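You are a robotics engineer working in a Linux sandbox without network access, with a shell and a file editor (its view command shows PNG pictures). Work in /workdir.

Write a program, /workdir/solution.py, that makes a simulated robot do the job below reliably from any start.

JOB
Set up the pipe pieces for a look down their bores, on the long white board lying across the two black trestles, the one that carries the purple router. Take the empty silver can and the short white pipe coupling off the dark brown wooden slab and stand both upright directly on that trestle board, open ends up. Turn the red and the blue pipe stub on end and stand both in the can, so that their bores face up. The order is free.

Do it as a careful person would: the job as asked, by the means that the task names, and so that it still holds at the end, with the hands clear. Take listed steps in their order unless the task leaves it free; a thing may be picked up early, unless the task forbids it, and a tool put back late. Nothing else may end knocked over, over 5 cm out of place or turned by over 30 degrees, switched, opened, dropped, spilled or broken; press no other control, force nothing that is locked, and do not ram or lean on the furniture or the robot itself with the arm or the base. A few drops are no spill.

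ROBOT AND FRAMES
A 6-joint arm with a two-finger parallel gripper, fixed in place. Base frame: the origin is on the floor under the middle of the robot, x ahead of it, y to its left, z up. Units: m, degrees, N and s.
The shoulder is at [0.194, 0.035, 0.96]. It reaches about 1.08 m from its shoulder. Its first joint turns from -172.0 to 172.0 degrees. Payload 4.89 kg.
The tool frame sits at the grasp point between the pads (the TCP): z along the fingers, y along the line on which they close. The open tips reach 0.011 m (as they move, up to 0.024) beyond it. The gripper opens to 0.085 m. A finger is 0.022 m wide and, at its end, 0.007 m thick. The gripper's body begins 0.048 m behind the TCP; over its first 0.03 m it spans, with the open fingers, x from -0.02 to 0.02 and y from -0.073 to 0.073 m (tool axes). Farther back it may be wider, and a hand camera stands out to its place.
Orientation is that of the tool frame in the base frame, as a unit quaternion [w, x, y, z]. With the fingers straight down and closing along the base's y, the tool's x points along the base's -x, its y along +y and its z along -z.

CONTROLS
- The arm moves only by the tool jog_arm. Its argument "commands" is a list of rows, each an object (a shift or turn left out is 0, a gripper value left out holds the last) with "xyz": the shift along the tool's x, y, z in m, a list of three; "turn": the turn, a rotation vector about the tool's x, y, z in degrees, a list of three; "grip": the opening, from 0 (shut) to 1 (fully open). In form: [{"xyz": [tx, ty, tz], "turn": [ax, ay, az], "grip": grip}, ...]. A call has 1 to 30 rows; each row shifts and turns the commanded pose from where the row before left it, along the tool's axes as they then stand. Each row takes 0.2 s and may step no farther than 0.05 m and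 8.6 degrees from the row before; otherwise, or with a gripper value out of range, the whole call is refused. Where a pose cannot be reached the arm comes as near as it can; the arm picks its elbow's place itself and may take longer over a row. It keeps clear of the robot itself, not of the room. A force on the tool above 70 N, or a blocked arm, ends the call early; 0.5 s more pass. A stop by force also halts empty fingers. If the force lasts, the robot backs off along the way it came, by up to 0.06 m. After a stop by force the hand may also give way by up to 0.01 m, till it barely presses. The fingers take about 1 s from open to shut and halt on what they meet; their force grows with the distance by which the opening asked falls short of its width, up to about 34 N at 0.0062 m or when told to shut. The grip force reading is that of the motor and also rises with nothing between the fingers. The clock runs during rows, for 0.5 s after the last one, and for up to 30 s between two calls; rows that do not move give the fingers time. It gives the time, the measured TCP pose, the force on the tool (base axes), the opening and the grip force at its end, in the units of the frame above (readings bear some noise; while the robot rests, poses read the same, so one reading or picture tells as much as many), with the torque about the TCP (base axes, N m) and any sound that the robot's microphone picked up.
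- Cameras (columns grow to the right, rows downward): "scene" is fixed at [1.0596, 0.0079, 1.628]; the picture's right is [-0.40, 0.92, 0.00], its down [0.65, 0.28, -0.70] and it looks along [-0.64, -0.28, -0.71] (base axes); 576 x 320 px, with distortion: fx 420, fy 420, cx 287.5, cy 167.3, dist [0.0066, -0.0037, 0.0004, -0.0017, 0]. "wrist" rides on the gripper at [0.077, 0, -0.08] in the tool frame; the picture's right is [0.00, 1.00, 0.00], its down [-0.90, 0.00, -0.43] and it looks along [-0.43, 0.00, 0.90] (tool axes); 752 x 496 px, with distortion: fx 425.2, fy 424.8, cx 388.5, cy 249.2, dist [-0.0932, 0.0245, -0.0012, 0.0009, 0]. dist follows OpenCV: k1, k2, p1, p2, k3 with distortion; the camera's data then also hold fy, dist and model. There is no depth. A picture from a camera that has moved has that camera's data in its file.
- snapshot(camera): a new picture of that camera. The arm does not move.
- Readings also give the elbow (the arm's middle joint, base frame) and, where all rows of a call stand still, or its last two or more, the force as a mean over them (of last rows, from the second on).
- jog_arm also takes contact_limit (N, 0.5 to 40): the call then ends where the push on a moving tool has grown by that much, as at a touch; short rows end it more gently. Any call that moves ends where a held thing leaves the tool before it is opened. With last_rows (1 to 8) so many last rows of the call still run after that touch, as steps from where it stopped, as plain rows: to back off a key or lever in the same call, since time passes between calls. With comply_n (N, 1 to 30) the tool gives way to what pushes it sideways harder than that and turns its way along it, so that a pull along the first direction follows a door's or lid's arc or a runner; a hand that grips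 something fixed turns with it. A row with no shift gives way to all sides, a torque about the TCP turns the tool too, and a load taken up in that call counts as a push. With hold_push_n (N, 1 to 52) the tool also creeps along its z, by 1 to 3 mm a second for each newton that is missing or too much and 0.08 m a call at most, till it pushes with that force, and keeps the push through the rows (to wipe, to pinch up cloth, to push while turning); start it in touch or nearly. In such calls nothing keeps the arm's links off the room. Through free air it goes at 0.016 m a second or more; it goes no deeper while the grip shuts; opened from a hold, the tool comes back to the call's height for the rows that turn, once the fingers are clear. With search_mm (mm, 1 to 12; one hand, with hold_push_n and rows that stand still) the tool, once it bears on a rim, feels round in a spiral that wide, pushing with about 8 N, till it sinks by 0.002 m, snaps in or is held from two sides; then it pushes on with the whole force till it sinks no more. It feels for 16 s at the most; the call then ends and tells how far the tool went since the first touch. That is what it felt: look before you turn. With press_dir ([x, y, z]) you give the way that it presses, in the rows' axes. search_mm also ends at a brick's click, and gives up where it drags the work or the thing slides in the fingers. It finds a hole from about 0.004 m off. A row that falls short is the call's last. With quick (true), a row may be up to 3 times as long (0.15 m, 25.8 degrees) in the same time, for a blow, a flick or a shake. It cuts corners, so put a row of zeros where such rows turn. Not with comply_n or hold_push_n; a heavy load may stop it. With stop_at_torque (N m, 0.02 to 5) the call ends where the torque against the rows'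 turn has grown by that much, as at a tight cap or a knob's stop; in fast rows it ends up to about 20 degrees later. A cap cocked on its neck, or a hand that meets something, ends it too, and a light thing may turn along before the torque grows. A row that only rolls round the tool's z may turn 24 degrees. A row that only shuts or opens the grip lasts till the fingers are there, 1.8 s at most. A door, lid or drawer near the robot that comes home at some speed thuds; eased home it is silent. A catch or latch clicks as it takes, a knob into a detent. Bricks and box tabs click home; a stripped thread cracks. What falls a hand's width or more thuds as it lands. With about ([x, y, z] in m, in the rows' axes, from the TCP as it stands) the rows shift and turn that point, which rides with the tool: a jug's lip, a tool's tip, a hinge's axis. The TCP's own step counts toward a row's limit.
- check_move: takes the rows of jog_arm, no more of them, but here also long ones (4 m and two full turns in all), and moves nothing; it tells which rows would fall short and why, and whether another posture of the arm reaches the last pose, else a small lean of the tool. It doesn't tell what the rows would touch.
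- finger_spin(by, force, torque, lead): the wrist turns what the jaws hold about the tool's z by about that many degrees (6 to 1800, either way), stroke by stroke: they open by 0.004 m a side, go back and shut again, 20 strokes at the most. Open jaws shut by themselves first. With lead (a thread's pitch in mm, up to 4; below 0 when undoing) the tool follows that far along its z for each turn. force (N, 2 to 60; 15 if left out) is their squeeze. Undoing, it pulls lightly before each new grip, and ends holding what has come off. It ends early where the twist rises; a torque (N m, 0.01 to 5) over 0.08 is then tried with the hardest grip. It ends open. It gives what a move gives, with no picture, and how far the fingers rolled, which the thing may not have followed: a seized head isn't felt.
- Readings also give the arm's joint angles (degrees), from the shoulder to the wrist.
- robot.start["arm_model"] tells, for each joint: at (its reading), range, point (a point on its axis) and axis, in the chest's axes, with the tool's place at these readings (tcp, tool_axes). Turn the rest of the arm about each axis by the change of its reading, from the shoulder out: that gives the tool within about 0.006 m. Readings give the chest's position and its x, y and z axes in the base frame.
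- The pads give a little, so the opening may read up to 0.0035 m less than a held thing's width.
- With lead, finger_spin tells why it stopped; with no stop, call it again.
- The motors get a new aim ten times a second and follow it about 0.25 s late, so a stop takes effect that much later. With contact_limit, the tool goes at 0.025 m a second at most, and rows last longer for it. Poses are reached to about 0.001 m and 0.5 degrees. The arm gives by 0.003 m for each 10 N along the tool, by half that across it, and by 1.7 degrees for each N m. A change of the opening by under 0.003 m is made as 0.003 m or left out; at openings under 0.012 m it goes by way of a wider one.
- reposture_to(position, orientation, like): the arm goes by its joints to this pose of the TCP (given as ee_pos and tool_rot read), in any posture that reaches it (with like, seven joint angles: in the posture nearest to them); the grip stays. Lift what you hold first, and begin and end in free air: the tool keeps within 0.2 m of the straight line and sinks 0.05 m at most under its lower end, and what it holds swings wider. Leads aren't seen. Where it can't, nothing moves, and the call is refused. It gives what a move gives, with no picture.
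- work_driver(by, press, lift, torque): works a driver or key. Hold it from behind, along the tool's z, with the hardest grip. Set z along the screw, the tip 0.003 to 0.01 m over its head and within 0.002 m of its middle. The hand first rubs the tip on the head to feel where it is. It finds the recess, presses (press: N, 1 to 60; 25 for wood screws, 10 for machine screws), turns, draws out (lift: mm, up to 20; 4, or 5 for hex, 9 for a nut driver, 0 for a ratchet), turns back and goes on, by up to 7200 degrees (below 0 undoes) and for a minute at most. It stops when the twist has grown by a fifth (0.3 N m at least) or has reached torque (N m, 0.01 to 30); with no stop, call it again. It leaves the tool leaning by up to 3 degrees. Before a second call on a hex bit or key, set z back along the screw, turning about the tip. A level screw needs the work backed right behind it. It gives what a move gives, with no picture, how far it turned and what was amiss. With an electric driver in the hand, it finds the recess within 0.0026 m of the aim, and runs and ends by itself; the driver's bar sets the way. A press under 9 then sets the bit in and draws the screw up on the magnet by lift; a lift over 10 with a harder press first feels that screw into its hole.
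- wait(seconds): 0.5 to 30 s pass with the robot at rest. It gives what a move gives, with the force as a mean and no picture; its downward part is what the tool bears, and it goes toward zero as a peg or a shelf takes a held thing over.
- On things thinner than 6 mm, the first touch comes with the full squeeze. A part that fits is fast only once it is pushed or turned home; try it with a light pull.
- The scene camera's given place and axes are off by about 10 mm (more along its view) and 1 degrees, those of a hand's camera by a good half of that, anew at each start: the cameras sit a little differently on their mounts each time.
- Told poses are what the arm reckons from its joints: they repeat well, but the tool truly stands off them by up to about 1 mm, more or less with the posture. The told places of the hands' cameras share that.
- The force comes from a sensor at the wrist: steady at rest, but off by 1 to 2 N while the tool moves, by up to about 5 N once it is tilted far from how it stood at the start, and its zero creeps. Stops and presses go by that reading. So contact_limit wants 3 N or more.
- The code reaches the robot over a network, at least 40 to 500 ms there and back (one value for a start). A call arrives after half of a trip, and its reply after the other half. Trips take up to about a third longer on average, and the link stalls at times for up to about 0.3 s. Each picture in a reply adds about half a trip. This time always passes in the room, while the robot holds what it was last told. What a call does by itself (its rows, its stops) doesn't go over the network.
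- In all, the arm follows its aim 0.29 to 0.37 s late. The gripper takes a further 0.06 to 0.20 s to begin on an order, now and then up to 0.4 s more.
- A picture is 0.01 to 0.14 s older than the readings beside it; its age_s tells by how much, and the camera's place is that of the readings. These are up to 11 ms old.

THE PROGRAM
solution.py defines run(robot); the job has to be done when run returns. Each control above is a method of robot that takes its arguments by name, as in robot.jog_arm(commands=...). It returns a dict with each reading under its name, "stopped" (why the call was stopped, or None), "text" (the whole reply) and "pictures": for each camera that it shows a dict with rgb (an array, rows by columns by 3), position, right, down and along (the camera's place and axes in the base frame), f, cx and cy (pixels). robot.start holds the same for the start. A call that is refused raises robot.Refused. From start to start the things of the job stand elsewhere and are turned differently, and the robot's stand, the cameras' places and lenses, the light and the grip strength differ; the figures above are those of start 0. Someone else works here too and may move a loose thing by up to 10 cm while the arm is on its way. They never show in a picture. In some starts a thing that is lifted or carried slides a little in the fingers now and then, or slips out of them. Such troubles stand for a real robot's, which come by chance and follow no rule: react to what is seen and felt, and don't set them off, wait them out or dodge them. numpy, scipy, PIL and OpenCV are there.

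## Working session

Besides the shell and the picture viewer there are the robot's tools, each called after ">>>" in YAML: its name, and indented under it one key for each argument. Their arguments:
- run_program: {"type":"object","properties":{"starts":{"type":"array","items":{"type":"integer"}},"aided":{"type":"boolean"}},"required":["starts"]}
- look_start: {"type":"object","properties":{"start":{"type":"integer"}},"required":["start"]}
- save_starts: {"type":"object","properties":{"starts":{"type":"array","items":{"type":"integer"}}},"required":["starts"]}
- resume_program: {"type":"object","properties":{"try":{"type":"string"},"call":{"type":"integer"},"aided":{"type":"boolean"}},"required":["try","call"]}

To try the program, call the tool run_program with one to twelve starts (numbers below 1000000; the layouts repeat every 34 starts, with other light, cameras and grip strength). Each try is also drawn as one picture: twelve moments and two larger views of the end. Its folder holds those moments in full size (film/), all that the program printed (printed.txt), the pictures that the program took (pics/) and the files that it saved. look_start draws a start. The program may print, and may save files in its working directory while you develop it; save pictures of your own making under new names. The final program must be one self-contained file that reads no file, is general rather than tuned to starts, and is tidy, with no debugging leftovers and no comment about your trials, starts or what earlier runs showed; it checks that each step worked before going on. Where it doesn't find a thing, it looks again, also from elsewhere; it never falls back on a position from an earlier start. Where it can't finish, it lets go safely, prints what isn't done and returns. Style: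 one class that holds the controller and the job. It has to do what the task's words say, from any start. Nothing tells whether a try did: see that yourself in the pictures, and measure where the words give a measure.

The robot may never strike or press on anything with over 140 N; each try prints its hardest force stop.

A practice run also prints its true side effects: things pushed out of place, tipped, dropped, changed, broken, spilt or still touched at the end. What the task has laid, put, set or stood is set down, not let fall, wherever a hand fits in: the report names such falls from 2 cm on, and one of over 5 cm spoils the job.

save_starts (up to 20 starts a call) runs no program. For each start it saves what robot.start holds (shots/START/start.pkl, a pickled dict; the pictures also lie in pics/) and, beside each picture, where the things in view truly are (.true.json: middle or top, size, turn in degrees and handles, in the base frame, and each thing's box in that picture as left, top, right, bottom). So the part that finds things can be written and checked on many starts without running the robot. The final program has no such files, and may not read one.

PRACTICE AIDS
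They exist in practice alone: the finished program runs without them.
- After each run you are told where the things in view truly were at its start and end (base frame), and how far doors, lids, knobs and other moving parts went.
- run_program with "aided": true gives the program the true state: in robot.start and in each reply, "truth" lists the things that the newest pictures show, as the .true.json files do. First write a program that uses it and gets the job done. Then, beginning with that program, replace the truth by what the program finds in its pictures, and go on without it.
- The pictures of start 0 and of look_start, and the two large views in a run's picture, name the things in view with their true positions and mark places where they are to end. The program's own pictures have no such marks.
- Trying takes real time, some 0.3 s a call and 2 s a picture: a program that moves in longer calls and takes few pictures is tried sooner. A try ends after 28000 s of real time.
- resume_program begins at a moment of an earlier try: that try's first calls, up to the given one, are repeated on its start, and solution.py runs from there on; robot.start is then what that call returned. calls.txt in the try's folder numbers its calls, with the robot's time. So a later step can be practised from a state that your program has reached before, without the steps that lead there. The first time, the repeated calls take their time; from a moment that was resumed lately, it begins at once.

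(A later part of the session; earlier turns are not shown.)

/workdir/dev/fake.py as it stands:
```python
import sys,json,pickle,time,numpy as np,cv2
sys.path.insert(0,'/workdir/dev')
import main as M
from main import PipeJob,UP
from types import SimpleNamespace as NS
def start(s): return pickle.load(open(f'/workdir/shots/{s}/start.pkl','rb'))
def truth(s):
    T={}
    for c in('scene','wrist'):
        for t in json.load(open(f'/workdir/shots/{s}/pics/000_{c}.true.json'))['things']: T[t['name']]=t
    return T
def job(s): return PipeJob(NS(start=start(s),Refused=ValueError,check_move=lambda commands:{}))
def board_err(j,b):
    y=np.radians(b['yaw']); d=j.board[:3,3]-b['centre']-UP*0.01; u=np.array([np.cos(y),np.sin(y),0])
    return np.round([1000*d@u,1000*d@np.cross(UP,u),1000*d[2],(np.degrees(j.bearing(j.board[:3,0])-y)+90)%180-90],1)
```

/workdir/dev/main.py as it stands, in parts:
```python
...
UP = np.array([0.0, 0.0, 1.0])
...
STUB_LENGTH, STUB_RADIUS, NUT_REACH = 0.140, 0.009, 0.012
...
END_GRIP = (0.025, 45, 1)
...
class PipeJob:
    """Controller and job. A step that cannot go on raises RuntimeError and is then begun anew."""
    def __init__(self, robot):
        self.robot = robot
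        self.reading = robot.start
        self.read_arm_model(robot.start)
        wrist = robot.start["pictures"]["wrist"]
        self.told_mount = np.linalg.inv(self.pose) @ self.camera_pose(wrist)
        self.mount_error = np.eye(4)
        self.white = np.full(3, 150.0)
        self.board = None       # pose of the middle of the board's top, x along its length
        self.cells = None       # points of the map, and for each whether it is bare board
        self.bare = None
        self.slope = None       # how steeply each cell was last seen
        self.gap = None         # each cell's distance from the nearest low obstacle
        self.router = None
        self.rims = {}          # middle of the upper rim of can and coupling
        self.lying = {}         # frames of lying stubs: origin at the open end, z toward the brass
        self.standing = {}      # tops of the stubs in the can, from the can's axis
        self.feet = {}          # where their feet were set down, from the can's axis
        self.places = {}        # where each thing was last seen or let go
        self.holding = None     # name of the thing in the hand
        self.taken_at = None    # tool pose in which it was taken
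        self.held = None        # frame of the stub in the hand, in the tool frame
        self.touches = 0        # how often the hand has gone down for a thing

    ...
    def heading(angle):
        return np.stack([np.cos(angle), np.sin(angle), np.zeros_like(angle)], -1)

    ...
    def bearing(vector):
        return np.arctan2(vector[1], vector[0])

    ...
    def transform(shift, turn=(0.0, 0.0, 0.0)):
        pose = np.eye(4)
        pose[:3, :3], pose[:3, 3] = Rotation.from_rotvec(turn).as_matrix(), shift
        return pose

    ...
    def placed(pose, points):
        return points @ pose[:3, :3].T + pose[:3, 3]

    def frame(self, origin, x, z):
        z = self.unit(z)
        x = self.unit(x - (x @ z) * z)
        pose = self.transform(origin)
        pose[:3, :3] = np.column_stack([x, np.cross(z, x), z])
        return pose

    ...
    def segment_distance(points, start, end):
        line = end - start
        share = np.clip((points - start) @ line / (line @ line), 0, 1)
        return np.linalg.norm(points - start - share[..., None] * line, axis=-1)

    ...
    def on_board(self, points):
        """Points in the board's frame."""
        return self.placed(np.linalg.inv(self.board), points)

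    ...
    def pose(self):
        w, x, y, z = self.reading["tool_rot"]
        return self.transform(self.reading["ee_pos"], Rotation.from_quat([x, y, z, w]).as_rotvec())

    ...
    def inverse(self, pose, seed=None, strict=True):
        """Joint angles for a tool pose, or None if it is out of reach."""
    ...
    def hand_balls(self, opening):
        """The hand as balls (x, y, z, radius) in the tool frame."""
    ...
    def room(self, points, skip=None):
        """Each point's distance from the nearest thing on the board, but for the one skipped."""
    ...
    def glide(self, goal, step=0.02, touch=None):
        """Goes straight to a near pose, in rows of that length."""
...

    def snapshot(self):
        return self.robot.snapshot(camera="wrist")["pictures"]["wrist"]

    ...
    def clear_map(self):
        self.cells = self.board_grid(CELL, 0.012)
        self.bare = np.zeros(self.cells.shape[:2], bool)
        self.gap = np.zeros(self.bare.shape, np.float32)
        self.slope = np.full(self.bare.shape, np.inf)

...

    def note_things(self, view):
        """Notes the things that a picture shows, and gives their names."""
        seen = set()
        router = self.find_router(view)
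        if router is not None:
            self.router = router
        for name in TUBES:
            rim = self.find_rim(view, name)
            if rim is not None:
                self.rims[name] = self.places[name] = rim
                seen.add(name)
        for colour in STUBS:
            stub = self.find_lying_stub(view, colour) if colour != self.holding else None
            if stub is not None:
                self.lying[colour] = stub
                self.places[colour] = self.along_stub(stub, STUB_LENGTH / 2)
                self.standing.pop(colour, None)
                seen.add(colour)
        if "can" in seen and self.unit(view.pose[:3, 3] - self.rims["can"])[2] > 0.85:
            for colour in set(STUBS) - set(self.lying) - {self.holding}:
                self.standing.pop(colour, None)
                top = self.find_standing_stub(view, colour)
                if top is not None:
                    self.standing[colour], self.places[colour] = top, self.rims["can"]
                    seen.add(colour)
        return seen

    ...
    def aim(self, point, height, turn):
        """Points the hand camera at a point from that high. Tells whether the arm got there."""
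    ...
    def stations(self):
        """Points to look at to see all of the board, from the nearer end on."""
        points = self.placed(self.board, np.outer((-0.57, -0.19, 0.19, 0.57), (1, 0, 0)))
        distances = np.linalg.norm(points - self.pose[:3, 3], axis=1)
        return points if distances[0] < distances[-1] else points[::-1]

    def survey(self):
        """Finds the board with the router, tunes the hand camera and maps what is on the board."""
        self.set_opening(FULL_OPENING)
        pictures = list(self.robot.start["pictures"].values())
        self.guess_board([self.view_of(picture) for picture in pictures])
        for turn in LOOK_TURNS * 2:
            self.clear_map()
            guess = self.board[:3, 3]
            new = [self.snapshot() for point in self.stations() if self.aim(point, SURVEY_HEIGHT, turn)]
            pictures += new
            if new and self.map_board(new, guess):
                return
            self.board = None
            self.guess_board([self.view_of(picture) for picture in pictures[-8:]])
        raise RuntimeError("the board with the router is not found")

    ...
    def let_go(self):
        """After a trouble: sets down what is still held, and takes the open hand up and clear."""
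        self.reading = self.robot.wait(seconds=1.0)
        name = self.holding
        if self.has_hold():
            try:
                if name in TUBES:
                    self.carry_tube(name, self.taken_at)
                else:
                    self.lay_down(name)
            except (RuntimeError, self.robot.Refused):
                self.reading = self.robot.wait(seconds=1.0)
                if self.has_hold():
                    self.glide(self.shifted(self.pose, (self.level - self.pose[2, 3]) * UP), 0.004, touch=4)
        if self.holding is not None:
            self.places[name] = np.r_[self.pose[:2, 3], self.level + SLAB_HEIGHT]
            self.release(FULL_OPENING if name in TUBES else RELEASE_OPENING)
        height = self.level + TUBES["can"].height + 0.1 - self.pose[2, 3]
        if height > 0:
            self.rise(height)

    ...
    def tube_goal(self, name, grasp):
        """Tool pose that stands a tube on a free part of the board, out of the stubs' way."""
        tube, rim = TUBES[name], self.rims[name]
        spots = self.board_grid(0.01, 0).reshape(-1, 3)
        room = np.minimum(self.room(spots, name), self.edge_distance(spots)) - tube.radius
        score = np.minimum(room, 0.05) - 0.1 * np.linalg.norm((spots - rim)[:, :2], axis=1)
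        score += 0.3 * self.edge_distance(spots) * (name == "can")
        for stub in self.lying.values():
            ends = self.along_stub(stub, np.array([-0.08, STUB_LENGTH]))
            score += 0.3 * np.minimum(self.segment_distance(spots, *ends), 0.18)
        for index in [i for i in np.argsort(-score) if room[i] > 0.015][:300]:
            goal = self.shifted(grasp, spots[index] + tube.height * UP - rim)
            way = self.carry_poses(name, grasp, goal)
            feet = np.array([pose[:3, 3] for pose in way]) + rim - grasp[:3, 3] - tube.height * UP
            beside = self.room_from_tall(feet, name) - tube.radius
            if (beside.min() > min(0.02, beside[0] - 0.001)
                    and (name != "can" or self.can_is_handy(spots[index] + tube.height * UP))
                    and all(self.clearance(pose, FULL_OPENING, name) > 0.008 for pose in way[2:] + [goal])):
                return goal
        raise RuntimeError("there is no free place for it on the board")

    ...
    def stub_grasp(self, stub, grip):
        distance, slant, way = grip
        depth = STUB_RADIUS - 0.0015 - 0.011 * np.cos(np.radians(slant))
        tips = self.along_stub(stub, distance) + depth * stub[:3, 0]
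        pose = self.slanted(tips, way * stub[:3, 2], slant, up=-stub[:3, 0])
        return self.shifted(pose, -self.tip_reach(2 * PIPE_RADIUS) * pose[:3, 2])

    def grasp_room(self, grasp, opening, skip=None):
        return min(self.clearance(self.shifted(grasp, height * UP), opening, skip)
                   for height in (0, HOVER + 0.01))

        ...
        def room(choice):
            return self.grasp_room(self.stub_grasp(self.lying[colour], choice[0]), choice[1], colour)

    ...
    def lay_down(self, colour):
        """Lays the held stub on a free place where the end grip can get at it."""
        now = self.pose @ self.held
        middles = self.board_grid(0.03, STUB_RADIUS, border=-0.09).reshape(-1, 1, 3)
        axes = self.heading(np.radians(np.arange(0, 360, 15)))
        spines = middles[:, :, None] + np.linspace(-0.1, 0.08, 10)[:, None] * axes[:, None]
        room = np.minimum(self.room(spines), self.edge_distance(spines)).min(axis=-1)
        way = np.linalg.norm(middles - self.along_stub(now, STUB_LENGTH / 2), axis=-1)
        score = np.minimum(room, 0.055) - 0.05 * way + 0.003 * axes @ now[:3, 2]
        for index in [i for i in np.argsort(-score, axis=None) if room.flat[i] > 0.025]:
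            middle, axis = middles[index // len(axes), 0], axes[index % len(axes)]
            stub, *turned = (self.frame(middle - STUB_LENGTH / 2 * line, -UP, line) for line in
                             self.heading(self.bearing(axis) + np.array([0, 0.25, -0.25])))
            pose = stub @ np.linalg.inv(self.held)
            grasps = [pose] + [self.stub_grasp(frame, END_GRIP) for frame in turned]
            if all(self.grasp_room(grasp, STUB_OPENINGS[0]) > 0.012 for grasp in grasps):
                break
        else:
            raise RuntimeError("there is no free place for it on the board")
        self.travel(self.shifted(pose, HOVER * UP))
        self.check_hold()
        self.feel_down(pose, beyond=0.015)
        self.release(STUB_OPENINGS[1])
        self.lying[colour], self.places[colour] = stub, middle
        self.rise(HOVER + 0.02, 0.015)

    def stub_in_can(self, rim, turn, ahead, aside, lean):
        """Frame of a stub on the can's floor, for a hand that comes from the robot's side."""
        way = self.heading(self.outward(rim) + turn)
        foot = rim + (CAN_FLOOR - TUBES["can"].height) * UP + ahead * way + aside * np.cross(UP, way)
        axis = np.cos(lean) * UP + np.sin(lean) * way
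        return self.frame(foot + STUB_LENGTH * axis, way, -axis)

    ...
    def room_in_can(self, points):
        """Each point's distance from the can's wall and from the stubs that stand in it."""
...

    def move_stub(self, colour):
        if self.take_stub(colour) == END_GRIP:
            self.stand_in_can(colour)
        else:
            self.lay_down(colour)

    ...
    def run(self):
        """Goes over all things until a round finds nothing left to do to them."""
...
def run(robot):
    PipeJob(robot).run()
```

```bash
cd /workdir/dev; cat > t_plan.py <<'E'
from fake import *
from scipy.spatial.transform import Rotation as Rot
import traceback
N={'can':'stir stick can','coupling':'drain coupling','red':'red pipe stub','blue':'blue pipe stub'}
class Rob:
    Refused=ValueError
    def __init__(s,st): s.start=st; s.r={k:st[k] for k in('ee_pos','tool_rot','width')}; s.r['stopped']=None; s.rows=0; s.j=None
    def check_move(s,commands): assert 0<len(commands)<=30; return {}
    def wait(s,seconds): return dict(s.r)
    def jog_arm(s,commands,contact_limit=None):
        T=s.j.pose; assert 0<len(commands)<=30
        for c in commands:
            s.rows+=1
            if 'grip' in c:
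                w=c['grip']*0.085; s.r['width']={0:0.016,68:0.079,44:0.055}.get(round(w*1000),w); continue
            assert np.linalg.norm(c['xyz'])<=0.05 and np.linalg.norm(c['turn'])<=8.6,c
            T=T@s.j.transform(c['xyz'],np.radians(c['turn']))
            if s.j.inverse(T,strict=False) is None: print('   unreachable row')
        x,y,z,w=Rot.from_matrix(T[:3,:3]).as_quat(); s.r.update(ee_pos=T[:3,3].copy(),tool_rot=[w,x,y,z]); return dict(s.r)
class J(PipeJob):
    def survey(j):
        T=j.T; b=T['primed board']; j.board=j.transform(np.r_[b['centre'][:2],0.809],np.radians(b['yaw'])*UP); j.clear_map()
        ok=[j.aim(p,M.SURVEY_HEIGHT,0) and round(np.degrees(np.arccos(-j.pose[2,2]))) for p in j.stations()]; j.log.append(f'survey{ok}')
        j.bare[:]=True
        for n in('walnut worktop sample','copper elbow'):
            if n not in T: j.log.append('no '+n); continue
            t=T[n]; l=j.placed(np.linalg.inv(j.transform(t['centre'],np.radians(t['yaw'])*UP)),j.cells)
            j.bare&=~((abs(l[...,0])<t['size'][0]/2+0.003)&(abs(l[...,1])<t['size'][1]/2+0.003)) if 'wal' in n else np.hypot(l[...,0],l[...,1])>0.032
        j.gap=M.CELL*cv2.distanceTransform(np.uint8(j.bare),cv2.DIST_L2,0)
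        sg=np.sign(j.on_board(np.array(T['walnut worktop sample']['centre']))[0])
        j.router=np.array(T['trim router']['centre']) if 'trim router' in T else j.placed(j.board,np.array([-0.38*sg,0,0.1]))
        for n,k in N.items():
            t=T[k]
            if n in M.TUBES: j.rims[n]=j.places[n]=np.r_[t['centre'][:2],t['foot_top_z'][1]]
            else:
                a=j.heading(np.radians(t['yaw'])); j.lying[n]=j.frame(t['centre']-0.07*a,-UP,a); j.places[n]=np.array(t['centre'])
    def see(j): return None
    def observe(j): return None,set(N)
    def measure_held(j,v,c): pass
    def find_rim(j,v,n,height=None): return j.rims[n]
    def feel_down(j,goal,beyond=0): j.glide(goal); return -0.002
    def choose_grip(j,c):
        g=super().choose_grip(c); j.log.append(f"{c}{'' if g[0]==M.END_GRIP else g[0]}{'' if g[1]>0.03 else 'N'}:{1000*j.grasp_room(j.stub_grasp(j.lying[c],g[0]),g[1],c):.0f}"); return g
    def line_up(j,c,r):
        p,g=super().line_up(c,r); j.log.append('in%.1f,%.0f,%.0f,%.0f'%(p[0],1000*p[1],1000*p[2],np.degrees(p[3]))); j.top=(j.stub_in_can(j.rims['can'],*p)[:3,3]-j.rims['can'])*[1,1,0]; return p,g
    def stand_in_can(j,c): super().stand_in_can(c); j.standing[c]=j.top
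    def move_tube(j,n): super().move_tube(n); j.log.append(f'{n}{(100*j.on_board(j.rims[n])[:2]).round().astype(int).tolist()}')
def merged(s):
    T=truth(s)
    for o in (s+34,s+68,s+102):
        try: T={**truth(o),**T}
        except FileNotFoundError: pass
    return T
M.print=lambda *a:j.log.append('!'+' '.join(map(str,a))[:60]) if not a[0].startswith('Done') else None
for s in (range(int(sys.argv[1]),34,2) if len(sys.argv)==2 else map(int,sys.argv[2:])):
    r=Rob(start(s)); j=J(r); r.j=j; j.T=merged(s); j.log=[]; t=time.time()
    try: j.run()
    except Exception: traceback.print_exc()
    print(s,' '.join(j.log),r.rows,'%.0fs'%(time.time()-t),flush=True)
E
export OMP_NUM_THREADS=1 OPENBLAS_NUM_THREADS=1; timeout 560 python t_plan.py 0 > b0.txt 2>&1 & timeout 560 python t_plan.py 1 > b1.txt 2>&1; wait; cat b0.txt b1.txt | cut -c1-400 | head -70
```

```text
Traceback (most recent call last):
  File "/workdir/dev/t_plan.py", line 57, in <module>
    try: j.run()
         ~~~~~^^
  File "/workdir/dev/main.py", line 1266, in run
    self.survey()
    ~~~~~~~~~~~^^
  File "/workdir/dev/t_plan.py", line 30, in survey
    sg=np.sign(j.on_board(np.array(T['walnut worktop sample']['centre']))[0])
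                                   ~^^^^^^^^^^^^^^^^^^^^^^^^^
KeyError: 'walnut worktop sample'
0 survey[0, 0, 0, 0] no walnut worktop sample no copper elbow 41 0s
2 survey[15, 0, 0, 0] no copper elbow can[-2, 0] coupling[12, -8] red:5 in0.0,20,0,2 blue:123 in0.0,-16,0,5 424 2s
Traceback (most recent call last):
  File "/workdir/dev/t_plan.py", line 57, in <module>
    try: j.run()
         ~~~~~^^
  File "/workdir/dev/main.py", line 1266, in run
    self.survey()
    ~~~~~~~~~~~^^
  File "/workdir/dev/t_plan.py", line 30, in survey
    sg=np.sign(j.on_board(np.array(T['walnut worktop sample']['centre']))[0])
                                   ~^^^^^^^^^^^^^^^^^^^^^^^^^
KeyError: 'walnut worktop sample'
4 survey[15, 0, 0, 0] no walnut worktop sample no copper elbow 34 0s
Traceback (most recent call last):
  File "/workdir/dev/t_plan.py", line 57, in <module>
    try: j.run()
         ~~~~~^^
  File "/workdir/dev/main.py", line 1266, in run
    self.survey()
    ~~~~~~~~~~~^^
  File "/workdir/dev/t_plan.py", line 30, in survey
    sg=np.sign(j.on_board(np.array(T['walnut worktop sample']['centre']))[0])
                                   ~^^^^^^^^^^^^^^^^^^^^^^^^^
KeyError: 'walnut worktop sample'
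6 survey[0, 0, 0, 15] no walnut worktop sample no copper elbow 39 0s
8 survey[0, 0, 0, 0] no copper elbow can[-2, 0] coupling[15, -8] red:12 in0.0,20,0,2 blue(0.048, 90, 1):73 blue:23 in0.0,-16,0,5 499 2s
Traceback (most recent call last):
  File "/workdir/dev/t_plan.py", line 57, in <module>
    try: j.run()
         ~~~~~^^
  File "/workdir/dev/main.py", line 1266, in run
    self.survey()
    ~~~~~~~~~~~^^
  File "/workdir/dev/t_plan.py", line 30, in survey
    sg=np.sign(j.on_board(np.array(T['walnut worktop sample']['centre']))[0])
                                   ~^^^^^^^^^^^^^^^^^^^^^^^^^
KeyError: 'walnut worktop sample'
10 survey[0, 0, 0, 15] no walnut worktop sample no copper elbow 35 0s
12 survey[0, 0, 0, 30] can[-2, 0] coupling[7, -8] red:72 in0.0,20,0,2 blue:85 in0.0,-16,0,5 431 2s
14 survey[15, 0, 0, 0] no copper elbow can[-2, 0] coupling[36, -5] red(0.048, 90, 1):141 red:90 in0.0,20,0,2 blue:46 in0.0,-16,0,5 540 3s
Traceback (most recent call last):
  File "/workdir/dev/t_plan.py", line 57, in <module>
    try: j.run()
         ~~~~~^^
  File "/workdir/dev/main.py", line 1266, in run
    self.survey()
    ~~~~~~~~~~~^^
  File "/workdir/dev/t_plan.py", line 30, in survey
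    sg=np.sign(j.on_board(np.array(T['walnut worktop sample']['centre']))[0])
                                   ~^^^^^^^^^^^^^^^^^^^^^^^^^
KeyError: 'walnut worktop sample'
16 survey[0, 0, 0, 15] no walnut worktop sample no copper elbow 37 0s
Traceback (most recent call last):
  File "/workdir/dev/t_plan.py", line 57, in <module>
    try: j.run()
         ~~~~~^^
  File "/workdir/dev/main.py", line 1266, in run
    self.survey()
```

```bash
cd /workdir/dev; python - <<'E'
s=open('t_plan.py').read()
s=s.replace("        j.bare[:]=True\n","""        j.bare[:]=True
        sg=np.sign(j.on_board(np.array(T['drain coupling']['centre'])))
        T['walnut worktop sample']=dict(centre=j.placed(j.board,sg*[0.178,0.059,0]),yaw=b['yaw'],size=[.22,.12,.03])
""").replace("j.log.append('no '+n); continue","continue")
open('t_plan.py','w').write(s)
E
export OMP_NUM_THREADS=1 OPENBLAS_NUM_THREADS=1; timeout 560 python t_plan.py 0 > b0.txt 2>&1 & timeout 560 python t_plan.py 1 > b1.txt 2>&1; wait; cat b0.txt b1.txt | sed 's/in0.0,20,0,2/A/; s/in0.0,-16,0,5/B/; s/survey//' | cut -c1-300 | head -50
```

```text
0 [0, 0, 0, 0] can[-2, 0] coupling[37, 7] red:73 A blue:51 B 476 2s
2 [15, 0, 0, 0] can[-2, 0] coupling[12, -8] red:5 A blue:125 B 424 2s
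4 [15, 0, 0, 0] can[-2, 0] coupling[18, -8] red:146 A blue(0.048, 90, 1):86 blue:158 B 478 2s
6 [0, 0, 0, 15] can[-2, 0] coupling[14, -8] red(0.048, 75, -1):73 red:50 A blue:81 B 539 7s
8 [0, 0, 0, 0] can[-2, 0] coupling[15, -8] red:13 A blue(0.048, 90, 1):75 blue:24 B 499 2s
10 [0, 0, 0, 15] can[-2, 0] coupling[18, -8] red:29 A blue(0.048, 90, -1):128 blue(0.048, 90, -1):142 blue(0.048, 90, -1):142 blue(0.048, 90, -1):142 blue(0.048, 90, -1):142 blue(0.048, 90, -1):142 blue(0.048, 90, -1):142 blue(0.048, 90, -1):142 blue(0.048, 90, -1):142 blue(0.048, 90, -1):142 blue(0
12 [0, 0, 0, 30] can[-2, 0] coupling[7, -8] red:74 A blue:85 B 431 2s
14 [15, 0, 0, 0] can[-2, 0] coupling[35, -6] red(0.048, 90, 1):141 red:90 A blue:46 B 539 3s
16 [0, 0, 0, 15] can[-2, 0] coupling[13, -8] red(0.048, 90, 1):48 red:41 A blue:121 B 546 2s
18 [0, 0, 0, 15] can[-2, 0] coupling[18, -8] red:14 A blue(0.048, 90, 1):186 blue:71 B 470 3s
20 [0, 0, 0, 0] can[-2, 0] coupling[7, -8] red:28 A blue:27 B 454 2s
22 [15, 0, 0, 0] can[-2, 0] coupling[22, -8] red(0.048, 90, 1):80 red:29 A blue(0.048, 90, 1):169 blue:235 B 608 4s
24 [0, 0, 0, 0] can[-2, 0] coupling[18, -8] red:44 A blue:33 B 451 2s
26 [0, 0, 0, 15] can[-2, 0] coupling[27, -8] red(0.048, 90, 1):136 red:115 A blue(0.048, 90, 1):157 blue:72 B 592 6s
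28 [15, 0, 0, 0] can[-2, 0] coupling[21, -8] red:91 A blue:64 B 447 2s
30 [15, 0, 0, 0] can[-2, 0] coupling[23, -8] red(0.048, 90, 1):27 red:48 A blue(0.048, 90, 1):137 blue:45 B 607 3s
32 [0, 0, 0, 0] can[-2, 0] coupling[8, -8] red(0.048, 90, -1):32 red:41 A blue:232 B 499 2s
1 [15, 0, 0, 0] can[-2, 0] coupling[17, -8] red(0.048, 90, 1):12 red:16 A blue:159 B 498 2s
3 [0, 0, 0, 15] can[-2, 0] coupling[38, 7] red:71 A blue(0.048, 90, 1):75 blue:148 B 514 4s
5 [0, 0, 0, 0] can[-2, 0] coupling[20, -8] red(0.048, 90, 1):39 red:28 A blue:110 B 463 2s
7 [15, 0, 0, 0] can[-3, 0] !coupling: there is no free place for it on the board !coupling: there is no free place for it on the board !coupling: there is no free place for it on the board !coupling: there is no free place for it on the board !coupling: there is no free place for it on the board !co
9 [0, 0, 0, 0] can[-2, 0] coupling[20, -8] red(0.048, 90, 1):142 red:57 A blue(0.048, 90, 1):38 blue:28 B 519 3s
11 [0, 0, 0, 0] can[-2, 0] coupling[38, 6] red(0.048, 90, -1):147 red(0.048, 90, -1):68 red(0.048, 90, -1):68 red(0.048, 90, -1):68 red(0.048, 90, -1):68 red(0.048, 90, -1):68 blue(0.119, 45, -1):33 blue:48 A red(0.048, 90, -1):68 red(0.048, 90, -1):68 red(0.048, 90, -1):68 red(0.048, 90, -1):68 red
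13 [0, 0, 15, 30] can[-2, 0] coupling[14, -8] red:14 A blue:191 B 426 2s
15 [0, 0, 0, 0] can[-2, 0] coupling[18, -8] red:78 A blue:262 B 427 2s
17 [15, 0, 0, 0] can[-2, 0] coupling[16, -8] red:9 A blue(0.048, 90, 1):217 blue:235 B 500 4s
19 [15, 0, 0, 0] can[-2, 0] coupling[57, -7] red:58 A blue(0.048, 90, 1):118 blue:47 B 542 4s
21 [0, 0, 0, 0] can[-2, 0] coupling[12, -8] red:80 A blue:14 B 413 2s
23 [0, 0, 0, 0] can[-2, 0] coupling[23, -8] red:14 A blue:183 B 434 2s
25 [15, 0, 0, 0] can[-2, 0] coupling[22, -8] red:34 A blue:41 B 451 2s
27 [0, 0, 0, 0] can[-2, 0] coupling[22, -8] red(0.048, 90, 1):104 red:38 A blue:45 B 519 2s
29 [15, 0, 0, 0] can[-2, 0] coupling[59, -3] red:14 A blue(0.048, 90, -1):77 blue(0.048, 90, -1):86 blue(0.048, 90, -1):86 blue(0.048, 90, -1):86 blue(0.048, 90, -1):86 blue(0.048, 90, -1):86 blue(0.048, 90, -1):86 blue(0.048, 90, -1):86 blue(0.048, 90, -1):86 blue(0.048, 90, -1):86 blue(0.048, 90, 
31 [0, 0, 0, 0] can[-2, 0] coupling[23, -8] red(0.048, 90, 1):46 red:49 A blue(0.048, 90, 1):173 blue:100 B 512 2s
33 [0, 0, 0, 15] can[-2, 0] coupling[23, -8] red(0.048, 75, -1):79 red:82 A blue(0.048, 90, 1):89 blue:14 B 591 5s
```

```bash
cd /workdir/dev; python - <<'E'
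s=open('main.py').read()
def rep(a,b):
    global s
    assert s.count(a)==1,a
    s=s.replace(a,b)
rep('''            stub, *turned = (self.frame(middle - STUB_LENGTH / 2 * line, -UP, line) for line in
                             self.heading(self.bearing(axis) + np.array([0, 0.25, -0.25])))
            pose = stub @ np.linalg.inv(self.held)
            grasps = [pose] + [self.stub_grasp(frame, END_GRIP) for frame in turned]
''','''            stubs = [self.frame(middle - STUB_LENGTH / 2 * line, -UP, line)
                     for line in self.heading(self.bearing(axis) + np.array([0, 0.25, -0.25]))]
            pose = stubs[0] @ np.linalg.inv(self.held)
            grasps = [pose] + [self.stub_grasp(stub, END_GRIP) for stub in stubs]
''')
rep("self.lying[colour], self.places[colour] = stub, middle","self.lying[colour], self.places[colour] = stubs[0], middle")
rep("score = np.minimum(room, 0.05) - 0.1 * np.linalg.norm((spots - rim)[:, :2], axis=1)","score = np.minimum(room, 0.045) - 0.25 * np.linalg.norm((spots - rim)[:, :2], axis=1)")
rep("0.3 * np.minimum(self.segment_distance(spots, *ends), 0.18)","0.3 * np.minimum(self.segment_distance(spots, *ends), 0.12)")
rep("if room[i] > 0.015][:300]:","if room[i] > 0.015]:")
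open('main.py','w').write(s)
s=open('t_plan.py').read()
s=s.replace("j.top=(","j.log.append('%.1f'%(1000*(j.room_in_can(j.placed(g,(b:=j.hand_balls(0.024))[:,:3]))-b[:,3]).min())); j.top=(")
open('t_plan.py','w').write(s)
E
export OMP_NUM_THREADS=1 OPENBLAS_NUM_THREADS=1; timeout 560 python t_plan.py 0 > b0.txt 2>&1 & timeout 560 python t_plan.py 1 > b1.txt 2>&1; wait; cat b0.txt b1.txt | sed 's/in0.0,20,0,2/A/; s/in0.0,-16,0,5/B/; s/survey\[[^]]*\]//; s/(0.048, 90, -\?1)/*/g' | cut -c1-200 | head -50
```

```text
0  can[-2, 0] coupling[37, 6] red:73 A 6.8 blue:46 B 7.3 475 2s
2  can[-2, 0] coupling[22, -8] red:5 A 6.8 blue:125 B 7.3 423 1s
4  can[-2, 0] coupling[24, -8] red:146 A 6.8 blue*:86 blue:158 B 7.3 478 2s
6  can[-2, 0] coupling[21, -8] red(0.048, 75, -1):73 red:50 A 6.8 blue:49 B 7.3 539 7s
8  can[-2, 0] coupling[21, -8] red:13 A 6.8 blue*:75 blue:24 B 7.3 502 2s
10  can[-2, 0] coupling[23, -8] red:29 A 6.8 blue*:128 blue:20 B 7.3 481 2s
12  can[-2, 0] coupling[37, 6] red:59 A 6.8 blue:85 B 7.3 438 2s
14  can[-2, 0] coupling[37, 2] red*:141 red:90 A 6.8 blue:46 B 7.3 537 3s
16  can[-2, 0] coupling[19, -8] red*:48 red:41 A 6.8 blue:115 B 7.3 544 3s
18  can[-2, 0] coupling[24, -8] red:14 A 6.8 blue*:186 blue:71 B 7.3 471 3s
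20  can[-2, 0] coupling[37, 7] red:28 A 6.8 blue:27 B 7.3 455 2s
22  can[-2, 0] coupling[26, -8] red*:80 red:22 A 6.8 blue*:153 blue:235 B 7.3 608 4s
24  can[-2, 0] coupling[24, -8] red:44 A 6.8 blue:32 B 7.3 450 2s
26  can[-2, 0] coupling[37, 7] red*:136 red:115 A 6.8 blue*:70 blue:134 B 7.3 604 6s
28  can[-2, 0] coupling[22, -8] red:91 A 6.8 blue:64 B 7.3 447 2s
30  can[-2, 0] coupling[26, -8] red*:27 red:22 A 6.8 blue*:137 blue:45 B 7.3 608 4s
32  can[-2, 0] coupling[14, -8] red*:32 red:41 A 6.8 blue:232 B 7.3 497 2s
1  can[-2, 0] coupling[23, -8] red*:12 red:16 A 6.8 blue:148 B 7.3 497 2s
3  can[-2, 0] coupling[37, 4] red:71 A 6.8 blue*:70 blue:109 B 7.3 507 3s
5  can[-2, 0] coupling[24, -8] red*:39 red:28 A 6.8 blue:110 B 7.3 462 2s
7  can[-2, 0] coupling[36, 4] red:25 A 6.8 blue*:61 blue:34 B 7.3 520 2s
9  can[-2, 0] coupling[24, -8] red*:142 red:57 A 6.8 blue*:38 blue:28 B 7.3 518 3s
11  can[-2, 0] coupling[37, 6] red*:153 red:50 A 6.8 blue(0.119, 45, -1):60 blue:186 B 7.3 585 4s
13  can[-2, 0] coupling[40, 7] red:14 A 6.8 blue:105 B 7.3 428 2s
15  can[-2, 0] coupling[37, 7] red:78 A 6.8 blue:159 B 7.3 430 2s
17  can[-2, 0] coupling[21, -8] red:9 A 6.8 blue*:217 blue:235 B 7.3 501 4s
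19  can[-2, 0] coupling[37, 1] red:38 A 6.8 blue*:90 blue:109 B 7.3 501 3s
21  can[-2, 0] coupling[19, -8] red:80 A 6.8 blue:14 B 7.3 412 2s
23  can[-2, 0] coupling[25, -8] red:14 A 6.8 blue:171 B 7.3 435 2s
25  can[-2, 0] coupling[25, -8] red:32 A 6.8 blue:41 B 7.3 452 2s
27  can[-2, 0] coupling[23, -8] red*:104 red:38 A 6.8 blue:45 B 7.3 519 3s
29  can[-2, 0] coupling[11, -8] red:14 A 6.8 blue*:77 blue:82 B 7.3 500 3s
31  can[-2, 0] coupling[24, -8] red*:46 red:49 A 6.8 blue*:173 blue:100 B 7.3 511 2s
33  can[-2, 0] coupling[23, -8] red(0.048, 75, -1):79 red:82 A 6.8 blue*:89 blue:14 B 7.3 591 6s
```

```bash
cd /workdir/dev; cat > trace.py <<'E'


import pickle as _pickle
_T = open("trace.txt", "w")
_LOG = []


def _f(x):
    if isinstance(x, np.ndarray):
        return str((x[:3, 3] if x.shape == (4, 4) else x).round(4).tolist())
    if isinstance(x, (tuple, list)):
        return "(" + ",".join(map(_f, x)) + ")"
    if isinstance(x, SimpleNamespace):
        return "view"
    return "%.4f" % x if isinstance(x, float) else str(x)[:60]


def _wrap(name):
    inner = getattr(PipeJob, name)

    def call(self, *a, **k):
        if name in ("move_tube", "move_stub", "lay_down", "stand_in_can", "let_go", "carry_tube"):
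            print(self.reading["time"], ">>", name, _f(a), file=_T, flush=True)
        try:
            r = inner(self, *a, **k)
        except Exception as e:
            print(self.reading["time"], "!!", name, repr(e), _f(self.pose), self.reading["width"], self.reading["force"], file=_T, flush=True)
            raise
        extra = ""
        if name == "snapshot":
            _LOG.append(dict(pic=r, r={k: v for k, v in self.reading.items() if k != "pictures"},
                             state={k: _pickle.loads(_pickle.dumps(v)) for k, v in vars(self).items() if k not in ("robot", "reading", "cells", "gap", "slope")}))
            return r
        if name == "note_things":
            extra = f"#{len(_LOG) - 1} " + " ".join(n + _f(self.standing.get(n, self.places[n])) for n in sorted(r)); r_ = ""
        if name == "measure_held":
            extra = f"#{len(_LOG) - 1} top {_f(self.held)} axis {_f(self.held[:3, 2])}"
        if name in ("take", "release"):
            extra = f"w {self.reading['width']} at {_f(self.pose)}"
        if name == "map_board":
            extra = f"{_f(self.board)} mount {_f(self.mount_error)} router {_f(self.router)}"; a = ()
        print(self.reading["time"], name, _f(a), "" if name == "note_things" else _f(r), extra, file=_T, flush=True)
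        return r
    setattr(PipeJob, name, call)


for _n in ("snapshot note_things measure_held take release map_board move_tube move_stub lay_down stand_in_can let_go "
           "carry_tube feel_down choose_grip choose_place_in_can in_place").split():
    _wrap(_n)


def run(robot):
    try:
        PipeJob(robot).run()
    finally:
        _pickle.dump(_LOG, open("log.pkl", "wb"))
E
cat main.py trace.py > ../solution.py; df -h /workdir | tail -1; du -sh /workdir/runs
```

```text
/dev/vda        252G  2.4G   79G   3% /
859M	/workdir/runs
```

>>> run_program:
  starts: [204,205,216]

```text
start 204: the program ran to its end; ended at 209 s after 129 calls; force stops 0; side effects: none; picture: runs/009_start204/film.png
truly, at the start (base frame, m): stir stick can middle [0.642, -0.113, 0.899], turned -31.0 degrees; primed board middle [0.58, 0.02, 0.799], turned -83.0 degrees; drain coupling middle [0.667, -0.21, 0.861], turned -180.0 degrees; red pipe stub middle [0.517, -0.294, 0.818], turned -68.0 degrees; blue pipe stub middle [0.741, -0.48, 0.818], turned -13.0 degrees; walnut worktop sample middle [0.66, -0.15, 0.824], turned -83.0 degrees
truly, at the end (base frame, m): stir stick can middle [0.576, 0.045, 0.869], turned -31.0 degrees; primed board middle [0.58, 0.02, 0.799], turned -83.0 degrees; drain coupling middle [0.694, -0.333, 0.831], turned -178.0 degrees; red pipe stub middle [0.595, 0.046, 0.883], turned 118.0 degrees; blue pipe stub middle [0.56, 0.044, 0.883], turned 118.0 degrees; battery pack middle [0.54, 0.4, 1.021], turned -170.0 degrees; walnut worktop sample middle [0.66, -0.15, 0.824], turned -83.0 degrees
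truly, parts that move: trim router switch turns from 0 (shut) to 50 (open) degrees: -0 at the start, -0 to -0 on the way, -0 at the end
Done: can and coupling stand on the board, and both stubs stand in the can.

start 205: the program ran to its end; ended at 236 s after 146 calls; force stops 0; side effects: none; picture: runs/009_start205/film.png
truly, at the start (base frame, m): stir stick can middle [0.735, -0.099, 0.899], turned 100.0 degrees; primed board middle [0.68, 0.02, 0.799], turned -83.0 degrees; drain coupling middle [0.758, -0.218, 0.861], turned -55.0 degrees; red pipe stub middle [0.739, -0.315, 0.818], turned -165.0 degrees; blue pipe stub middle [0.645, -0.527, 0.818], turned -39.0 degrees
truly, at the end (base frame, m): stir stick can middle [0.675, 0.043, 0.869], turned 100.0 degrees; primed board middle [0.68, 0.02, 0.799], turned -83.0 degrees; drain coupling middle [0.636, -0.214, 0.831], turned -58.0 degrees; red pipe stub middle [0.694, 0.045, 0.883], turned -128.0 degrees; blue pipe stub middle [0.658, 0.043, 0.883], turned -128.0 degrees; battery pack middle [0.64, 0.4, 1.021], turned -170.0 degrees; walnut worktop sample middle [0.76, -0.15, 0.824], turned -83.0 degrees
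truly, parts that move: trim router switch turns from 0 (shut) to 50 (open) degrees: -0 at the start, -0 to -0 on the way, -0 at the end
Done: can and coupling stand on the board, and both stubs stand in the can.

start 216: the program ran to its end; ended at 242 s after 147 calls; force stops 0; side effects: none; picture: runs/009_start216/film.png
truly, at the start (base frame, m): stir stick can middle [0.295, -0.538, 0.899], turned 121.0 degrees; primed board middle [0.283, -0.665, 0.799], turned 52.0 degrees; drain coupling middle [0.38, -0.47, 0.861], turned -45.0 degrees; red pipe stub middle [0.519, -0.454, 0.818], turned -137.0 degrees; blue pipe stub middle [0.615, -0.071, 0.818], turned -138.0 degrees
truly, at the end (base frame, m): stir stick can middle [0.243, -0.712, 0.869], turned 118.0 degrees; primed board middle [0.283, -0.665, 0.799], turned 52.0 degrees; drain coupling middle [0.424, -0.614, 0.831], turned -46.0 degrees; red pipe stub middle [0.248, -0.732, 0.883], turned -107.0 degrees; blue pipe stub middle [0.24, -0.694, 0.883], turned 103.0 degrees; trim router middle [0.045, -0.964, 0.903], turned -35.0 degrees; walnut worktop sample middle [0.346, -0.488, 0.824], turned 52.0 degrees
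truly, parts that move: trim router switch turns from 0 (shut) to 50 (open) degrees: -0 at the start, -0 to -0 on the way, -0 at the end
coupling: it is no longer where it was
Done: can and coupling stand on the board, and both stubs stand in the can.
```

View /workdir/runs/009_start205/film.png

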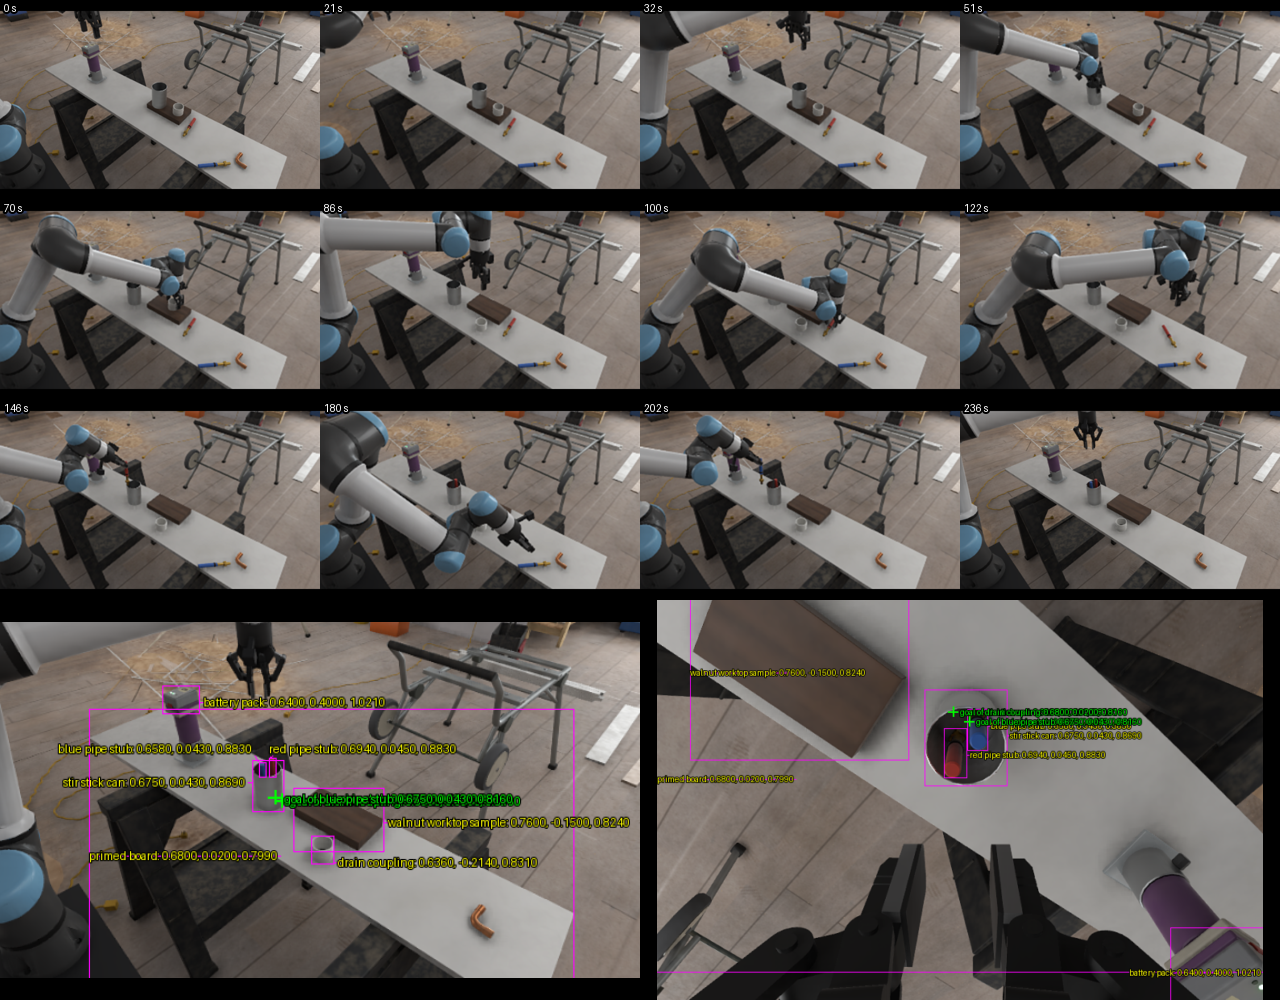

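```bash
cd /workdir/runs; cut -c1-230 009_start216/trace.txt
```

```text
26.7 note_things (view)  #3 blue[0.6149, -0.0704, 0.8178] coupling[0.3828, -0.4686, 0.8836] red[0.5212, -0.4519, 0.8178]
26.7 note_things (view)  #3 can[0.2957, -0.5378, 0.959] coupling[0.3806, -0.4688, 0.8865] red[0.5199, -0.4527, 0.8178]
26.7 note_things (view)  #3 
26.7 note_things (view)  #3 
26.7 map_board () True [0.2843, -0.6638, 0.8088] mount [-0.0053, -0.0016, -0.0074] router [0.0381, -0.9355, 0.9338]
35.1 note_things (view)  #4 can[0.2955, -0.5379, 0.9594] coupling[0.3804, -0.4691, 0.8866] red[0.5197, -0.4532, 0.8178]
35.1 in_place (can,0.0000) False 
35.1 >> move_tube (can)
39.7 note_things (view)  #5 can[0.2948, -0.5383, 0.9591] coupling[0.3802, -0.4695, 0.8847]
46.9 take (can,0.0680) None w 0.0789 at [0.2945, -0.5388, 0.9388]
46.9 >> carry_tube (can,[0.2443, -0.7151, 0.9078])
56.4 feel_down ([0.2443, -0.7151, 0.9078]) 0.0015 
57.9 release (0.0850) None w 0.0853 at [0.2444, -0.7149, 0.9094]
60.4 carry_tube (can,[0.2443, -0.7151, 0.9078]) None 
60.4 move_tube (can) None 
62.5 note_things (view)  #6 can[0.2441, -0.714, 0.9298]
62.5 in_place (can,0.0000) True 
66.2 note_things (view)  #7 can[0.2454, -0.714, 0.9286] coupling[0.3811, -0.4693, 0.8856] red[0.5201, -0.4534, 0.8178]
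66.2 in_place (coupling,0.0000) False 
66.2 >> move_tube (coupling)
70.8 note_things (view)  #8 
70.8 !! move_tube RuntimeError('it is no longer where it was') [0.3805, -0.4697, 0.9337] 0.0853 [-0.1, -0.3, 0.4]
70.8 >> let_go ()
75.4 let_go () None 
78.2 note_things (view)  #9 coupling[0.3249, -0.5276, 0.8856] red[0.5199, -0.4525, 0.8178]
78.2 in_place (coupling,0.7000) False 
78.2 >> move_tube (coupling)
83.2 note_things (view)  #10 coupling[0.3243, -0.5282, 0.8846]
90.8 take (coupling,0.0440) None w 0.0531 at [0.3241, -0.5287, 0.8732]
90.8 >> carry_tube (coupling,[0.4242, -0.6144, 0.8418])
99.5 feel_down ([0.4242, -0.6144, 0.8418]) 0.0016 
101.2 release (0.0850) None w 0.0853 at [0.4239, -0.6145, 0.8434]
103.7 carry_tube (coupling,[0.4242, -0.6144, 0.8418]) None 
103.7 move_tube (coupling) None 
106.5 note_things (view)  #11 coupling[0.4242, -0.6136, 0.856] red[0.5196, -0.4528, 0.8178]
106.5 in_place (coupling,0.7000) True 
110.1 note_things (view)  #12 coupling[0.4255, -0.6139, 0.8539] red[0.5201, -0.4536, 0.8178]
110.1 in_place (red,0.0000) False 
110.1 >> move_stub (red)
110.1 choose_grip (red) ((0.0250,45,1),0.0380) 
118.3 note_things (view)  #13 red[0.5195, -0.4534, 0.8178]
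125.8 feel_down ([0.5646, -0.4111, 0.835]) -0.0018 
128.8 take (red,0.0000) None w 0.0159 at [0.5642, -0.4115, 0.8352]
133.0 >> stand_in_can (red)
133.0 measure_held (view,red) None #14 top [-0.0199, 0.0001, 0.0087] axis [0.722, -0.0016, 0.6919]
133.0 choose_place_in_can (()) (0.0000,0.0200,0,0.0350) 
142.6 measure_held (view,red) None #15 top [-0.0204, -0.001, 0.009] axis [0.7253, 0.0, 0.6884]
142.6 choose_place_in_can (()) (0.0000,0.0200,0,0.0350) 
145.6 measure_held (view,red) None #16 top [-0.0205, -0.0006, 0.0088] axis [0.7247, 0.0007, 0.6891]
155.8 feel_down ([0.2472, -0.7178, 0.9444]) 0.0006 
157.3 release (0.0240) None w 0.0249 at [0.2477, -0.7176, 0.9453]
161.7 stand_in_can (red) None 
161.7 move_stub (red) None 
166.3 note_things (view)  #17 can[0.2439, -0.7134, 0.9316] coupling[0.4231, -0.6139, 0.8572] red[0.002, -0.01, 0.0]
166.3 in_place (red,0.0000) True 
172.2 note_things (view)  #18 blue[0.6147, -0.0708, 0.8178]
172.2 in_place (blue,0.0000) False 
172.2 >> move_stub (blue)
172.2 choose_grip (blue) ((0.0250,45,1),0.0380) 
179.0 note_things (view)  #19 blue[0.6147, -0.0708, 0.8178]
186.4 feel_down ([0.6607, -0.0293, 0.835]) -0.0018 
189.2 take (blue,0.0000) None w 0.0159 at [0.6599, -0.0296, 0.8351]
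193.6 >> stand_in_can (blue)
193.6 measure_held (view,blue) None #20 top [-0.0201, 0.0007, 0.0089] axis [0.724, -0.0132, 0.6897]
193.6 choose_place_in_can (()) (0.0000,-0.0160,0,0.0350) 
203.2 measure_held (view,blue) None #21 top [-0.0206, -0.0003, 0.0089] axis [0.7263, -0.0066, 0.6873]
203.2 choose_place_in_can (()) (0.0000,-0.0160,0,0.0350) 
206.2 measure_held (view,blue) None #22 top [-0.0204, -0.0008, 0.0087] axis [0.7264, -0.0048, 0.6873]
218.8 feel_down ([0.2368, -0.6825, 0.9474]) -0.0020 
220.0 release (0.0240) None w 0.0244 at [0.2361, -0.6826, 0.9457]
224.4 stand_in_can (blue) None 
224.4 move_stub (blue) None 
229.1 note_things (view)  #23 blue[-0.0055, 0.024, 0.0] can[0.2434, -0.7111, 0.9316] coupling[0.4234, -0.6141, 0.8574] red[0.001, -0.0105, 0.0]
229.1 in_place (blue,0.0000) True 
232.7 note_things (view)  #24 blue[-0.0095, 0.021, 0.0] can[0.2431, -0.7111, 0.9312] coupling[0.4228, -0.6136, 0.8575] red[-0.003, -0.013, 0.0]
232.7 in_place (can,0.7000) True 
235.9 note_things (view)  #25 coupling[0.4243, -0.6137, 0.8561]
235.9 in_place (coupling,0.7000) True 
239.1 note_things (view)  #26 blue[-0.0095, 0.021, 0.0] can[0.243, -0.7111, 0.9313] coupling[0.4226, -0.6136, 0.8578] red[-0.003, -0.013, 0.0]
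239.1 in_place (red,0.7000) True 
241.4 note_things (view)  #27 blue[-0.0095, 0.021, 0.0] can[0.243, -0.7111, 0.9316] coupling[0.4225, -0.6138, 0.858] red[-0.003, -0.013, 0.0]
241.4 in_place (blue,0.7000) True 
```

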